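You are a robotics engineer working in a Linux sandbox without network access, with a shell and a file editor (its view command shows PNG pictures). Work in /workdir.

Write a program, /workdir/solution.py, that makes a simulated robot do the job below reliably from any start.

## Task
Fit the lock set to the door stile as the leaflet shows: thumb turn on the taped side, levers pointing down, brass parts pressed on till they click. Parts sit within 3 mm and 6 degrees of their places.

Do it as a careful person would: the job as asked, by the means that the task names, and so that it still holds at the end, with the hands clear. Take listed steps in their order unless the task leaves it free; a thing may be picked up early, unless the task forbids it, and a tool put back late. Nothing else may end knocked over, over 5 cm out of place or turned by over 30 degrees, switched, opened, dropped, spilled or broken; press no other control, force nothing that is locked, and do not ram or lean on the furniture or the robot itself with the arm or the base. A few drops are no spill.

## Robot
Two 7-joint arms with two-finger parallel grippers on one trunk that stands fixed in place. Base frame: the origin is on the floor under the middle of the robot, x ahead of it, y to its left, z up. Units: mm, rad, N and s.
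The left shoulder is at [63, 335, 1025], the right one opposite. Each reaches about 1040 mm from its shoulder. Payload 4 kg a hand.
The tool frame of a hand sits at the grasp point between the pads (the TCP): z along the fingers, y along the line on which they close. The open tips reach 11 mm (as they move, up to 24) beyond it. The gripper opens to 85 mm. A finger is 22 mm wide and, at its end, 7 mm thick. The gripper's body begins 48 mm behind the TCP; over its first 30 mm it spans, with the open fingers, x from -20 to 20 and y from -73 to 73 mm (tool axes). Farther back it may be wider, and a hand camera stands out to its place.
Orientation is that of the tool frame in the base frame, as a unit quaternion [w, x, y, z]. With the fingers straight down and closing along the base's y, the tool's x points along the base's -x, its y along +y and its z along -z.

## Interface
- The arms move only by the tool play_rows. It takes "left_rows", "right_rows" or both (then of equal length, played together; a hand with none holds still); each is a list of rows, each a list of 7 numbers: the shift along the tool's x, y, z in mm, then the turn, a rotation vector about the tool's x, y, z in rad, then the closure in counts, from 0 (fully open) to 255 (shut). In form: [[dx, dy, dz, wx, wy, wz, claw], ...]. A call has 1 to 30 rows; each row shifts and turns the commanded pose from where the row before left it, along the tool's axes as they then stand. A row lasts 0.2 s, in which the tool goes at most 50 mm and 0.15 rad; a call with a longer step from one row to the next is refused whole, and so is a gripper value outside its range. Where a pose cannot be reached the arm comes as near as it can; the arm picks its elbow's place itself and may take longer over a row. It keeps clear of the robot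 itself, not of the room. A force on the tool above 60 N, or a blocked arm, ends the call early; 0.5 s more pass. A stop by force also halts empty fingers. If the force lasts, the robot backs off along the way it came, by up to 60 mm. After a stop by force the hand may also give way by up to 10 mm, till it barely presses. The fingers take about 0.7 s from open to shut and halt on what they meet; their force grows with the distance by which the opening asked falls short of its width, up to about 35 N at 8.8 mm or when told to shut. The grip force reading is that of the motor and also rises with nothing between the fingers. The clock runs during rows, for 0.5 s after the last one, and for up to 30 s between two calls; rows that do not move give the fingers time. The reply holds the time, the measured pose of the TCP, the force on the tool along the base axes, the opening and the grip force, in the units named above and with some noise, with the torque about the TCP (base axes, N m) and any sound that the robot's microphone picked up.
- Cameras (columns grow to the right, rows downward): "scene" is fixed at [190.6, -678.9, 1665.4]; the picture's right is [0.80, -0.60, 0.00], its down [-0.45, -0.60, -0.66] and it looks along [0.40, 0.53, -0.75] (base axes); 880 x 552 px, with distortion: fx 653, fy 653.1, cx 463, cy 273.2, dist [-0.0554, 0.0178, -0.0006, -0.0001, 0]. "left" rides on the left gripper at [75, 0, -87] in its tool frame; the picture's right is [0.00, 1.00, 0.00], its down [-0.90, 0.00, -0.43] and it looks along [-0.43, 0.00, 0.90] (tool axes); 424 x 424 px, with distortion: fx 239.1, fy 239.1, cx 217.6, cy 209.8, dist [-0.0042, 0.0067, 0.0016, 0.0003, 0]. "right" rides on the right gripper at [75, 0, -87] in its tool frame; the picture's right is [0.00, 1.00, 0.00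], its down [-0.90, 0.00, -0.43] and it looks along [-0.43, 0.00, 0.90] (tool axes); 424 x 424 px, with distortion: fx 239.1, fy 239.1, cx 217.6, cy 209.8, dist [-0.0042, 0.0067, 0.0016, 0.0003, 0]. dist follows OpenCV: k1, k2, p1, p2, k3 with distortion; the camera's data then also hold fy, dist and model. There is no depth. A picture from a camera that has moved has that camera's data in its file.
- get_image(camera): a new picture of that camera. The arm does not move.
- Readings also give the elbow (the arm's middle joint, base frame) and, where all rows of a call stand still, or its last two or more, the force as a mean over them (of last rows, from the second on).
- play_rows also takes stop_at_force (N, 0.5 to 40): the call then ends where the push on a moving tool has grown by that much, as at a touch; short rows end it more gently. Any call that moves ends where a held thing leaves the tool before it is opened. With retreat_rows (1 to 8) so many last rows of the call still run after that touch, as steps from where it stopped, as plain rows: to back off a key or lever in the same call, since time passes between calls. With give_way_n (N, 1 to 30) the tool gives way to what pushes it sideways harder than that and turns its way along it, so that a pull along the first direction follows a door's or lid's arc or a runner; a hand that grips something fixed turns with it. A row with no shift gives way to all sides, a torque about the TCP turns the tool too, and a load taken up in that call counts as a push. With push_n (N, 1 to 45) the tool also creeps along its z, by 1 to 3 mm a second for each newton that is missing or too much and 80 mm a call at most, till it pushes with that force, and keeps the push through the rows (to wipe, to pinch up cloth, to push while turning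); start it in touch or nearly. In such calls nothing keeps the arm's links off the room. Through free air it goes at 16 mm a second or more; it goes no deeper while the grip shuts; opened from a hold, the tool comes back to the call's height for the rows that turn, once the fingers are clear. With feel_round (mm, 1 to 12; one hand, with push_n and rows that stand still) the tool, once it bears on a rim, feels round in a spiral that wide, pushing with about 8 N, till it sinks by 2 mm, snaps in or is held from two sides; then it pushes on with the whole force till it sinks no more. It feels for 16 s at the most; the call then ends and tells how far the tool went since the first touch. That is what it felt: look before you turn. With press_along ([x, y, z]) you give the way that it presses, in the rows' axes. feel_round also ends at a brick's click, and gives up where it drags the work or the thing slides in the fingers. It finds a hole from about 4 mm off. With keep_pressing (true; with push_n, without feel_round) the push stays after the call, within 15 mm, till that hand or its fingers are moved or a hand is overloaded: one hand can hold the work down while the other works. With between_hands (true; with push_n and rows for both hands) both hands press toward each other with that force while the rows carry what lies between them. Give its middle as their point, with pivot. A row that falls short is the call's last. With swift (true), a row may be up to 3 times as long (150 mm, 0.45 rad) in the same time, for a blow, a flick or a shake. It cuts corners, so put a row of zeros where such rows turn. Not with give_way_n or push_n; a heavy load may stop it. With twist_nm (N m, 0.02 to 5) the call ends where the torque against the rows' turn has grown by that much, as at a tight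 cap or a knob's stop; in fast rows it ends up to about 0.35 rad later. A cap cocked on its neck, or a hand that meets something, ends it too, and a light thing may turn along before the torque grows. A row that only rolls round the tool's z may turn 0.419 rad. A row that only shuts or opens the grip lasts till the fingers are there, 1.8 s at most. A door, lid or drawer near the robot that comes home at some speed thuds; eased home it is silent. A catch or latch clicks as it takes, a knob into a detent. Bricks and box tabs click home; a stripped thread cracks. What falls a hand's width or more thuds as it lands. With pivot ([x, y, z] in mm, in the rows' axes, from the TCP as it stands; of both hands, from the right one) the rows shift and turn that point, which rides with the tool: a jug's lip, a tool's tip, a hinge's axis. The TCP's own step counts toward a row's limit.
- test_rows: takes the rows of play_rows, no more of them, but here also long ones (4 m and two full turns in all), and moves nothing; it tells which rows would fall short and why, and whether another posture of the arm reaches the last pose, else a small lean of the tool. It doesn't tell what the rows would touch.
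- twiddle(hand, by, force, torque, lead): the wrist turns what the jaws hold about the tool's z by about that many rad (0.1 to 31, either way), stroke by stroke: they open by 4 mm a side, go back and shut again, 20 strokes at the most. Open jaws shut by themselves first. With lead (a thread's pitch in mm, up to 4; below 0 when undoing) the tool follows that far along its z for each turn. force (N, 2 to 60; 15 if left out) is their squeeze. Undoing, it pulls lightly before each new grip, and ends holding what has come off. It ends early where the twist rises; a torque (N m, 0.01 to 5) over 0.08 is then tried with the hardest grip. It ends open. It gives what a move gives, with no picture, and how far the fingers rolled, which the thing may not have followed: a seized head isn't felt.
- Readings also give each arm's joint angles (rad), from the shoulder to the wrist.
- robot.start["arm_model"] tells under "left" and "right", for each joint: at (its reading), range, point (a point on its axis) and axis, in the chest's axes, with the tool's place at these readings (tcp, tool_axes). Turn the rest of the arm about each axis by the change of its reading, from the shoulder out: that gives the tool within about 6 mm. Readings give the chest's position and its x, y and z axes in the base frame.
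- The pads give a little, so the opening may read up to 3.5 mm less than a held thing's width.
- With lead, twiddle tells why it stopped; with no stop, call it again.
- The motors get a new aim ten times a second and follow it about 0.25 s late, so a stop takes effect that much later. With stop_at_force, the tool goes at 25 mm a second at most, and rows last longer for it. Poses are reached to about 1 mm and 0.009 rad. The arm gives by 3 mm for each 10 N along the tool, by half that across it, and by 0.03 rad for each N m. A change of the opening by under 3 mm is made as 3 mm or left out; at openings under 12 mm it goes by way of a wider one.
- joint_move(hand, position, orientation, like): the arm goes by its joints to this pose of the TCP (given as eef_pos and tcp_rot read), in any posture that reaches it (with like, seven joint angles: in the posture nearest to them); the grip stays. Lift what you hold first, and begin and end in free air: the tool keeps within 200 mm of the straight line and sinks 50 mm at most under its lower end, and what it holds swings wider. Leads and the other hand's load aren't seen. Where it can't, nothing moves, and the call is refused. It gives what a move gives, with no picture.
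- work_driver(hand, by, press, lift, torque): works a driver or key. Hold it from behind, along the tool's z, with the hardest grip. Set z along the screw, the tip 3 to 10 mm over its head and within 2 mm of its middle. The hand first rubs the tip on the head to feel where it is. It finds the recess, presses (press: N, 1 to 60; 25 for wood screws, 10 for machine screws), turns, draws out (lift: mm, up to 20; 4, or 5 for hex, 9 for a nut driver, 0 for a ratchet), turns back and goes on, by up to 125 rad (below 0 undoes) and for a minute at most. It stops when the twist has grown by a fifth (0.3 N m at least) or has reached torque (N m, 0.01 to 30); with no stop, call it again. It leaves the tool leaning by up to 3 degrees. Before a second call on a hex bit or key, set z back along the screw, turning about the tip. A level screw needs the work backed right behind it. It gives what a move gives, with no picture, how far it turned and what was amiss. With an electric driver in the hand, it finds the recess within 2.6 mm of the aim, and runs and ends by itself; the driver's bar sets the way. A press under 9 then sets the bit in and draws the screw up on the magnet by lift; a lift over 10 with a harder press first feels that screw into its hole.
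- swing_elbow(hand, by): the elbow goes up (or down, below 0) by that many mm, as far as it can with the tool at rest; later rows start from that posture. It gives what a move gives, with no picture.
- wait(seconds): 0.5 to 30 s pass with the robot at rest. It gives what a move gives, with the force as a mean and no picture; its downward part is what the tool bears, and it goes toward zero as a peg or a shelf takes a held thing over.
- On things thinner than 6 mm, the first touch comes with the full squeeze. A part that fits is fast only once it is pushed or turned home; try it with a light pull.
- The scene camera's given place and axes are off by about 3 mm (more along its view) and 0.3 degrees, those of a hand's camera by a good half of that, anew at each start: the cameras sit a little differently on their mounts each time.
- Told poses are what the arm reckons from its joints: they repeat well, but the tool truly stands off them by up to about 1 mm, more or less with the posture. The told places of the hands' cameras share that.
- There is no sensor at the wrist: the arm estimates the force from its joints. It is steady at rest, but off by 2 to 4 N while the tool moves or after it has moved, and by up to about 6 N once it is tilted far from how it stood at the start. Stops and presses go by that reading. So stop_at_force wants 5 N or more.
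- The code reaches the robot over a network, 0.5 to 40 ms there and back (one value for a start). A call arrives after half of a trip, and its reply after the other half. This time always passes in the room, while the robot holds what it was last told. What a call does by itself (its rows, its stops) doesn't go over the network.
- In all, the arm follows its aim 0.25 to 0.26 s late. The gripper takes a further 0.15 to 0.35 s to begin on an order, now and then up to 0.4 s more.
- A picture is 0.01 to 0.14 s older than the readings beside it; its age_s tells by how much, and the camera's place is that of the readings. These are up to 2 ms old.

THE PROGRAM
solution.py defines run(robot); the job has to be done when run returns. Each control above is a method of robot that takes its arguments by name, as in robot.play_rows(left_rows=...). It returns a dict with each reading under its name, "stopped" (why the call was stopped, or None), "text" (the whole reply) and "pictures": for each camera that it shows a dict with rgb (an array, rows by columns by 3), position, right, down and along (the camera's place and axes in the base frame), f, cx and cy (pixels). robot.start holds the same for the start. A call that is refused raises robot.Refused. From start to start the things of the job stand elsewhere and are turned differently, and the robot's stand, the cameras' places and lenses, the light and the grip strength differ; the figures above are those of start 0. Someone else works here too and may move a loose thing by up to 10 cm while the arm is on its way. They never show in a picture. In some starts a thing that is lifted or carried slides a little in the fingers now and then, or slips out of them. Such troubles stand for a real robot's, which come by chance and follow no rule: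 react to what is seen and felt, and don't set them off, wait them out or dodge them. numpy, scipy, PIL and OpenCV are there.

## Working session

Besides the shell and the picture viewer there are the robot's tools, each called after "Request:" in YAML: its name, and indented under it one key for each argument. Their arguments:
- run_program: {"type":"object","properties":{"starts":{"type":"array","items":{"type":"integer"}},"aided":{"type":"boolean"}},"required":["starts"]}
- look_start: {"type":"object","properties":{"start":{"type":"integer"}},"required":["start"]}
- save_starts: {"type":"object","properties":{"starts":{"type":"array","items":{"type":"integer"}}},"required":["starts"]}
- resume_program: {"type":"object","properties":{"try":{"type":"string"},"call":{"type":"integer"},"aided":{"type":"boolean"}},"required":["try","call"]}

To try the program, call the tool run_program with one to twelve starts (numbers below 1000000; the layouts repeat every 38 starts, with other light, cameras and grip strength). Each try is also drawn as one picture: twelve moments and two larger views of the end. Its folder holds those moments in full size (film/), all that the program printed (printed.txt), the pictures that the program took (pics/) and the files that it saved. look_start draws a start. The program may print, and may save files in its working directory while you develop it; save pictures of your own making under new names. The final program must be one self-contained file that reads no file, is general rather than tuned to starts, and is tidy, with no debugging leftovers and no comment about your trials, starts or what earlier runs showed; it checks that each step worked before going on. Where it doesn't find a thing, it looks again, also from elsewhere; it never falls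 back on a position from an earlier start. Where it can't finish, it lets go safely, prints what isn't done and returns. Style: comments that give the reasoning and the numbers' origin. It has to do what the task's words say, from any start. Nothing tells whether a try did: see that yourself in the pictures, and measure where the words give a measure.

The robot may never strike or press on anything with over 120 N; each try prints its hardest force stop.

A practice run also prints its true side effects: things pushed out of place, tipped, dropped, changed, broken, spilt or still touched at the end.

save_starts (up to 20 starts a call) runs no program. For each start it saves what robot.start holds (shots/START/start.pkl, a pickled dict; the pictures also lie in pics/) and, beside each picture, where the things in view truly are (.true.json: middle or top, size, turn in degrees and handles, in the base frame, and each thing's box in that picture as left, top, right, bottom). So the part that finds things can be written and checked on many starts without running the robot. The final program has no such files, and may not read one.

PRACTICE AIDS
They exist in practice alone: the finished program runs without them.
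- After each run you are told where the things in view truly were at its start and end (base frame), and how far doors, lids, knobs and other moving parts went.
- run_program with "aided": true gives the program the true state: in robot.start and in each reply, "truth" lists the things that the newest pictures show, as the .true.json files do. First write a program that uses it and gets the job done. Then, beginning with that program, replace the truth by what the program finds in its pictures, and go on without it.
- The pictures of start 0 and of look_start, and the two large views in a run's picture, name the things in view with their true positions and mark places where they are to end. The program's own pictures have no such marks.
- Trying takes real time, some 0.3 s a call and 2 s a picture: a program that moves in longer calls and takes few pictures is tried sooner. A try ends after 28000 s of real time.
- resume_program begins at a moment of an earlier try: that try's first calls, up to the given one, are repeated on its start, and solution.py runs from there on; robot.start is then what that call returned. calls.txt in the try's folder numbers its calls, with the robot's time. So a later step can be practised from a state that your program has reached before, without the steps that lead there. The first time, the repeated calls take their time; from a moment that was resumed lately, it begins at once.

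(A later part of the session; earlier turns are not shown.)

```bash
cd /workdir && ls -la . src w && cat w/build.sh && wc -l src/*.py
```

```text
.:
total 80
drwxr-xr-x  9 agent agent  4096 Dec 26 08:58 .
drwxr-xr-x 22 root  root   4096 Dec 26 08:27 ..
drwxr-xr-x  2 agent agent  4096 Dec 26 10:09 __pycache__
drwxr-xr-x  2 agent agent  4096 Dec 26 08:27 pics
drwxr-xr-x 32 agent agent  4096 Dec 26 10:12 runs
drwxr-xr-x 40 agent agent  4096 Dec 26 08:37 shots
-rw-r--r--  1 agent agent 39739 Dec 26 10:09 solution.py
drwxr-xr-x  2 agent agent  4096 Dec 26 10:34 src
drwxr-xr-x  3 agent agent  4096 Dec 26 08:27 start0
drwxr-xr-x  2 agent agent  4096 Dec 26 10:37 w

src:
total 88
drwxr-xr-x 2 agent agent  4096 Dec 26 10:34 .
drwxr-xr-x 9 agent agent  4096 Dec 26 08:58 ..
-rw-r--r-- 1 agent agent  1706 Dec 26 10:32 a_geom.py
-rw-r--r-- 1 agent agent 12875 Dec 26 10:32 c_vision.py
-rw-r--r-- 1 agent agent  6777 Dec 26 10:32 d_models.py
-rw-r--r-- 1 agent agent 20837 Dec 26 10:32 e_arm.py
-rw-r--r-- 1 agent agent 10133 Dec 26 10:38 f_find.py
-rw-r--r-- 1 agent agent  7101 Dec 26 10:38 g_parts.py
-rw-r--r-- 1 agent agent  7853 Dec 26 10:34 h_bench.py

w:
total 2404
drwxr-xr-x 2 agent agent    4096 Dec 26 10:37 .
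drwxr-xr-x 9 agent agent    4096 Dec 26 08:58 ..
-rw-r--r-- 1 agent agent    2463 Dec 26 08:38 base.py
-rwxr-xr-x 1 agent agent     192 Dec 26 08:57 build.sh
-rw-r--r-- 1 agent agent    1344 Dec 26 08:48 cal1.py
-rw-r--r-- 1 agent agent    2197 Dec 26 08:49 cal2.py
-rw-r--r-- 1 agent agent    5389 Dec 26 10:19 dev.py
-rw-r--r-- 1 agent agent    1568 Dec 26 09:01 e1.py
-rw-r--r-- 1 agent agent    2460 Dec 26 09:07 e2.py
-rw-r--r-- 1 agent agent    3522 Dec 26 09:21 e3.py
-rw-r--r-- 1 agent agent    3741 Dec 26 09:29 e4.py
-rw-r--r-- 1 agent agent    3431 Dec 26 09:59 e4b.py
-rw-r--r-- 1 agent agent    1092 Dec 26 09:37 e5.py
-rw-r--r-- 1 agent agent     878 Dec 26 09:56 e6.py
-rw-r--r-- 1 agent agent    2240 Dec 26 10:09 e7.py
-rw-r--r-- 1 agent agent     291 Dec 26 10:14 f1.py
-rw-r--r-- 1 agent agent     247 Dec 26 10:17 f2.py
-rw-r--r-- 1 agent agent    1204 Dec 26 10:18 f3.py
-rw-r--r-- 1 agent agent     280 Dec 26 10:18 f4.py
-rw-r--r-- 1 agent agent    1952 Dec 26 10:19 f5.py
-rw-r--r-- 1 agent agent    1791 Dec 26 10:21 f6.py
-rw-r--r-- 1 agent agent     370 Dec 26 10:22 f7.py
-rw-r--r-- 1 agent agent     980 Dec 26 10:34 f8.py
-rw-r--r-- 1 agent agent     712 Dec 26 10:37 f9.py
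-rw-r--r-- 1 agent agent 1050576 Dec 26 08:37 l.png
-rw-r--r-- 1 agent agent  345934 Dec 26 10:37 m.png
-rw-r--r-- 1 agent agent  897989 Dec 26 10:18 m2.png
-rw-r--r-- 1 agent agent     737 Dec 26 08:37 mont.py
-rw-r--r-- 1 agent agent     609 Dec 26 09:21 pm.py
-rw-r--r-- 1 agent agent     895 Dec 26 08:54 rel.py
-rw-r--r-- 1 agent agent    1560 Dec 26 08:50 st1.py
-rw-r--r-- 1 agent agent    2826 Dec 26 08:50 st2.py
-rw-r--r-- 1 agent agent    6278 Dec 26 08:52 stiles.pkl
-rw-r--r-- 1 agent agent    1626 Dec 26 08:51 stiles.py
-rw-r--r-- 1 agent agent    1946 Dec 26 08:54 stilexy.pkl
-rw-r--r-- 1 agent agent     697 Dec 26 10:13 t.py
-rw-r--r-- 1 agent agent     907 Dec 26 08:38 truth.py
-rw-r--r-- 1 agent agent    2369 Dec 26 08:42 vt.py
-rw-r--r-- 1 agent agent     490 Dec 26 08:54 wall.py
-rw-r--r-- 1 agent agent    2340 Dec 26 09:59 x0.py
#!/bin/bash
# build.sh [experiment.py]: concatenates the sources, plus an experiment that overrides run()
cd /workdir; cat src/[a-z]_*.py "$@" > solution.py; python3 -m py_compile solution.py
   75 src/a_geom.py
  274 src/c_vision.py
  130 src/d_models.py
  412 src/e_arm.py
  193 src/f_find.py
  134 src/g_parts.py
  156 src/h_bench.py
 1374 total
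```

```bash
cd /workdir && cat src/a_geom.py src/c_vision.py
```

```text
import copy
import itertools
import re

import cv2
import numpy as np
from scipy import ndimage
from scipy.spatial.distance import cdist
from scipy.spatial.transform import Rotation

# ---------------------------------------------------------------------------
# Geometry.  A pose is a 4 x 4 matrix; lengths are in mm, angles in rad.
# ---------------------------------------------------------------------------

X, Y, Z = np.eye(3)
DEG = np.pi / 180


def unit(v):
    v = np.asarray(v, float)
    return v / np.linalg.norm(v, axis=-1, keepdims=True)


def pose(at=(0, 0, 0), axes=None):
    T = np.eye(4)
    T[:3, 3] = at
    if axes is not None:
        T[:3, :3] = axes
    return T


def shift(x=0.0, y=0.0, z=0.0):
    return pose((x, y, z))


def turn(axis, angle=1.0):
    return pose(axes=Rotation.from_rotvec(np.asarray(axis, float) * angle).as_matrix())


def aim(at, z, x):
    """The pose at `at` whose z axis is `z` and whose x axis lies nearest to `x`."""
    z = unit(z)
    x = unit(x - z * np.dot(x, z))
    return pose(at, np.column_stack([x, np.cross(z, x), z]))


def inv(T):
    return pose(-T[:3, :3].T @ T[:3, 3], T[:3, :3].T)


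def apply(T, points):
    return np.asarray(points, float) @ T[:3, :3].T + T[:3, 3]


def rotvec(T):
    return Rotation.from_matrix(T[:3, :3]).as_rotvec()


def yaw_of(T):
    return np.arctan2(T[1, 0], T[0, 0])


def gap(A, B):
    """Distance and angle between two poses."""
    D = inv(A) @ B
    return np.linalg.norm(D[:3, 3]), np.linalg.norm(rotvec(D))


def blend(A, B, share):
    """The pose that lies `share` of the way from A to B."""
    T = A @ turn(rotvec(inv(A) @ B), share)
    T[:3, 3] += share * (B[:3, 3] - A[:3, 3])
    return T


# ---------------------------------------------------------------------------
# Seeing.  Things are modelled as boxes, rods and lines drawn on them; a pose is
# measured by drawing the model's visible edges onto the edges in the pictures.
# ---------------------------------------------------------------------------

SKIN = 0.15  # solids are shrunk by this in sight tests, so that they don't hide their own edges


def line(a, b, step):
    """Points and tangents along a straight edge; its corners, which blur, are left out."""
    a, b = np.asarray(a, float), np.asarray(b, float)
    n = max(1, int(np.linalg.norm(b - a) / step))
    share = (np.arange(n) + 1.0) / (n + 1)
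    return a + share[:, None] * (b - a), np.tile(unit(b - a), (n, 1))


def circle(frame, radius, step):
    """Points and tangents round the z axis of `frame`."""
    t = np.linspace(0, 2 * np.pi, max(12, int(2 * np.pi * radius / step)), endpoint=False)
    out = np.column_stack([np.cos(t), np.sin(t), 0 * t])
    return apply(frame, radius * out), np.cross(Z, out) @ frame[:3, :3].T


def slab(origin, way, low, high):
    """The stretch of each ray origin + t * way that lies between two parallel planes."""
    way = np.where(np.abs(way) < 1e-9, 1e-9, way)
    a, b = (low - origin) / way, (high - origin) / way
    return np.minimum(a, b), np.maximum(a, b)


class Box:
    def __init__(self, xs, ys, zs, frame=None, drawn=True):
        self.low, self.high = np.sort(np.array([xs, ys, zs], float), axis=1).T
        self.frame = np.eye(4) if frame is None else frame
        self.drawn = drawn

    def edges(self, eye, step):
        corner = np.array([self.low, self.high])
        for i, j, k in ((0, 1, 2), (1, 2, 0), (2, 0, 1)):
            for m, n in ((0, 0), (0, 1), (1, 0), (1, 1)):
                ends = corner.copy()
                ends[:, j], ends[:, k] = corner[m, j], corner[n, k]
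                yield line(*apply(self.frame, ends), step)

    def hides(self, eye, points, grow):
        eye, points = apply(inv(self.frame), eye), apply(inv(self.frame), points)
        near, far = slab(eye, points - eye, self.low - grow, self.high + grow)
        return np.maximum(near.max(-1), 0) < np.minimum(far.min(-1), 1)


class Rod:
    """A cylinder from a to b; `rims` tells which of its ends (0, 1) are sharp edges."""

    def __init__(self, a, b, radius, rims=(0, 1), drawn=True):
        way = np.subtract(b, a, dtype=float)
        self.frame = aim(a, way, np.eye(3)[np.argmin(np.abs(way))])
        self.length, self.radius, self.rims, self.drawn = np.linalg.norm(way), radius, rims, drawn
        self.low, self.high = np.array([(-radius, -radius, 0), (radius, radius, self.length)])

    def edges(self, eye, step):
        for end in self.rims:
            yield circle(self.frame @ shift(z=end * self.length), self.radius, step)
        x, y, _ = apply(inv(self.frame), eye)
        if np.hypot(x, y) > self.radius:
            for side in (-1, 1):
                t = np.arctan2(y, x) + side * np.arccos(self.radius / np.hypot(x, y))
                foot = self.radius * np.array([np.cos(t), np.sin(t), 0])
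                yield line(*apply(self.frame, [foot, foot + self.length * Z]), step)

    def hides(self, eye, points, grow):
        eye, points = apply(inv(self.frame), eye), apply(inv(self.frame), points)
        way = points - eye
        a = np.maximum((way[..., :2] ** 2).sum(-1), 1e-9)
        b = way[..., :2] @ eye[:2]
        root = np.sqrt(np.maximum(b * b - a * (eye[:2] @ eye[:2] - (self.radius + grow) ** 2), 0))
        near, far = slab(eye[2], way[..., 2], -grow, self.length + grow)
        near, far = np.maximum(near, (-b - root) / a), np.minimum(far, (-b + root) / a)
        return np.maximum(near, 0) < np.minimum(far, 1)


class Mark:
    """Edges without a body: the rim of a hole, the border of a tape."""

    drawn = True

    def hides(self, eye, points, grow):
        return np.zeros(points.shape[:-1], bool)


class Ring(Mark):
    def __init__(self, at, axis, radius):
        self.frame, self.radius = aim(at, axis, np.eye(3)[np.argmin(np.abs(axis))]), radius

    def edges(self, eye, step):
        yield circle(self.frame, self.radius, step)


class Path(Mark):
    def __init__(self, *corners):
        self.corners, self.frame = corners, np.eye(4)

    def edges(self, eye, step):
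        for a, b in zip(self.corners, self.corners[1:]):
            yield line(*apply(self.frame, [a, b]), step)


def posed(model, T):
    """A copy of a model, moved by T within its frame."""
    model = [copy.copy(solid) for solid in model]
    for solid in model:
        solid.frame = T @ solid.frame
    return model


def window(xs, ys, z):
    """A level rectangle."""
    return Path(*[(xs[i], ys[j], z) for i, j in ((0, 0), (1, 0), (1, 1), (0, 1), (0, 0))])


def hidden(model, T, eye, points, grow=-SKIN):
    """Which of the points the model at pose T hides from the eye."""
    eye, points = apply(inv(T), eye), apply(inv(T), points)
    return np.any([solid.hides(eye, points, grow) for solid in model], axis=0)


class View:
    """A picture, its camera's pose (x right, y down, z ahead) and what stands in its way."""

    def __init__(self, picture, frame=None, screens=()):
        told = aim(picture["position"], picture["along"], np.array(picture["right"], float))
        self.frame = told if frame is None else frame
        self.eye = self.frame[:3, 3]
        self.focal = np.array([picture["f"], picture.get("fy", picture["f"])])
        self.centre = np.array([picture["cx"], picture["cy"]])
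        self.lens = np.array(picture.get("dist", np.zeros(5)), float)
        self.rgb = cv2.GaussianBlur(np.asarray(picture["rgb"], np.float32), (0, 0), 0.6)
        self.screens = list(screens)

    def project(self, points):
        """Pixels of base-frame points; what lies behind or far beside the camera lands outside."""
        q = apply(inv(self.frame), points)
        depth = np.maximum(q[..., 2], 1e-3)
        x, y = np.clip(q[..., 0] / depth, -2, 2), np.clip(q[..., 1] / depth, -2, 2)
        k1, k2, p1, p2, k3 = self.lens
        r = x * x + y * y
        bulge = 1 + r * (k1 + r * (k2 + r * k3))
        u = x * bulge + 2 * p1 * x * y + p2 * (r + 2 * x * x)
        v = y * bulge + 2 * p2 * x * y + p1 * (r + 2 * y * y)
        return np.stack([u, v], -1) * self.focal + self.centre

    def colours(self, pixels):
        pixels = np.asarray(pixels, np.float32)
        return cv2.remap(self.rgb, pixels[..., 0], pixels[..., 1], cv2.INTER_LINEAR,
                         borderMode=cv2.BORDER_REPLICATE)

    def sees(self, points, screens=()):
        pixels = self.project(points)
        seen = np.all((pixels > 3) & (pixels < np.array(self.rgb.shape[1::-1]) - 4), axis=-1)
        for model, T in self.screens + list(screens):
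            seen &= ~hidden(model, T, self.eye, points, grow=0.8)
        return seen


def outline(view, model, T, screens=(), spacing=3.0):
    """Points (about `spacing` px apart) and tangents on the edges of a model that a view shows."""
    eye = apply(inv(T), view.eye)
    step = spacing * np.linalg.norm(eye) / view.focal[0]
    drawn = [edge for solid in model if solid.drawn for edge in solid.edges(eye, step)]
    points = apply(T, np.vstack([edge[0] for edge in drawn]))
    tangents = np.vstack([edge[1] for edge in drawn]) @ T[:3, :3].T
    keep = view.sees(points, screens) & ~hidden(model, T, view.eye, points)
    # An edge seen nearly end on has no direction in the picture.
    keep &= np.abs((unit(points - view.eye) * tangents).sum(1)) < 0.97
    return points[keep], tangents[keep]


def clearness(contrast):
    """0 to 1.  A contrast of 0.1 is a plain edge, 0.03 is about the grain of a dim picture."""
    return contrast ** 2 / (contrast ** 2 + 0.1 ** 2)


def scan(model, T, views, changes, screens=()):
    """Of the poses T @ change, the one whose outline lies best on the edges in the views."""
    changes, total = np.array(changes), np.zeros(len(changes))
    for view in views:
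        points, tangents = outline(view, model, T, screens, spacing=4.0)
        if not len(points):
            continue
        moved = T @ changes @ inv(T)
        for first in range(0, len(moved), 500):
            R, t = moved[first:first + 500, :3, :3], moved[first:first + 500, None, :3, 3]
            at = points @ R.transpose(0, 2, 1) + t
            pixels = view.project(at)
            along = unit(view.project(at + 0.1 * tangents @ R.transpose(0, 2, 1)) - pixels + 1e-9)
            across = along[..., ::-1] * (1, -1)
            a, b = view.colours(pixels + across), view.colours(pixels - across)
            contrast = np.linalg.norm(a - b, axis=-1) / ((a + b).mean(-1) + 60)
            total[first:first + 500] += clearness(contrast).sum(1)
    return T @ changes[total.argmax()]


def spread(x=0.0, y=0.0, z=0.0, step=1.0, turns=(np.eye(4),)):
    """Changes for `scan`: a grid of shifts up to x, y, z either way, each with all the turns."""
    xs, ys, zs = [step * np.arange(-round(r / step), round(r / step) + 1) for r in (x, y, z)]
    changes = np.tile(np.array(turns)[:, None], (1, len(xs) * len(ys) * len(zs), 1, 1))
    changes[..., :3, 3] += np.stack(np.meshgrid(xs, ys, zs), -1).reshape(-1, 3)
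    return changes.reshape(-1, 4, 4)


class Trace:
    """A model's visible edge points in one view, with the picture's contrast across each."""

    PITCH = 0.5  # px between the samples across an edge

    def __init__(self, view, model, T, reach, screens=()):
        points, tangents = outline(view, model, T, screens)
        self.view, self.local, self.count = view, apply(inv(T), points), len(points)
        if not self.count:
            return
        self.pixels = view.project(points)
        along = unit(view.project(points + 0.1 * tangents) - self.pixels)
        self.normals = along[:, ::-1] * (1, -1)
        across = np.arange(-reach - 1, reach + 1.01, self.PITCH)
        rows = self.pixels[:, None] + across[:, None] * self.normals[:, None]
        profile = np.mean([view.colours(rows + k * along[:, None]) for k in (-1, 0, 1)], axis=0)
        # Contrast: the change of colour per pixel as a share of the brightness round the edge.
        level = profile.mean((1, 2))[:, None] + 30
        contrast = np.linalg.norm(profile[:, 2:] - profile[:, :-2], axis=2) / level
        before, here, after = contrast[:, :-2], contrast[:, 1:-1], contrast[:, 2:]
        peak = (here >= before) & (here > after)
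        self.contrast = np.where(peak, here, 0)
        bend = np.where(peak, before - 2 * here + after, -1)
        self.offsets = across[2:-2] + self.PITCH * np.where(peak, (before - after) / (2 * bend), 0)

    def match(self, T, width):
        """Per point: px to the best edge within about `width`, a weight, and px per mm of shift."""
        points = apply(T, self.local)
        pixels = self.view.project(points)
        misses = self.offsets - ((pixels - self.pixels) * self.normals).sum(1)[:, None]
        merit = clearness(self.contrast) * np.exp(-0.5 * (misses / width) ** 2)
        best = np.arange(self.count), merit.argmax(1)
        slopes = [((self.view.project(points + 0.1 * e) - pixels) * self.normals).sum(1) / 0.1 for e in (X, Y, Z)]
        return misses[best], merit[best], np.column_stack(slopes)


def fit(model, T, views, slack, reach=6.0, screens=()):
    """Refine the pose T of a model on the views.

    `slack` holds how far the pose may be off, along and about its own axes (mm, degrees), and
    `reach` how far (px) from the drawn edges the real ones are sought.  Returns the pose and the
    share of the model's visible outline that lies on an edge.
    """
    start, stiffness = T, 1 / np.maximum(np.multiply(slack, [1, 1, 1, DEG, DEG, DEG]), 1e-6) ** 2
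    widths = [w for w in (12.0, 8.0, 5.0, 3.0, 2.0, 1.3) if w < reach] + [0.8, 0.6]
    for width in widths:
        traces = [Trace(view, model, T, np.ceil(2 * width + 1), screens) for view in views]
        traces = [trace for trace in traces if trace.count]
        if sum(trace.count for trace in traces) < 12:
            return start, 0.0
        for _ in range(4):
            off = inv(start) @ T
            H, g = np.diag(stiffness), -stiffness * np.r_[off[:3, 3], rotvec(off)]
            for trace in traces:
                miss, weight, slopes = trace.match(T, width)
                slopes = slopes @ T[:3, :3]
                J = np.hstack([slopes, np.cross(trace.local, slopes)])
                # Neighbouring points share their errors, so each counts as if 1.5 widths unsure.
                weight = weight / (1.5 * width) ** 2
                H, g = H + J.T @ (weight[:, None] * J), g + J.T @ (weight * miss)
            step = np.linalg.solve(H, g)
            T = T @ shift(*step[:3]) @ turn(step[3:])
    return T, float(np.concatenate([trace.match(T, 0.8)[1] for trace in traces]).mean())
```

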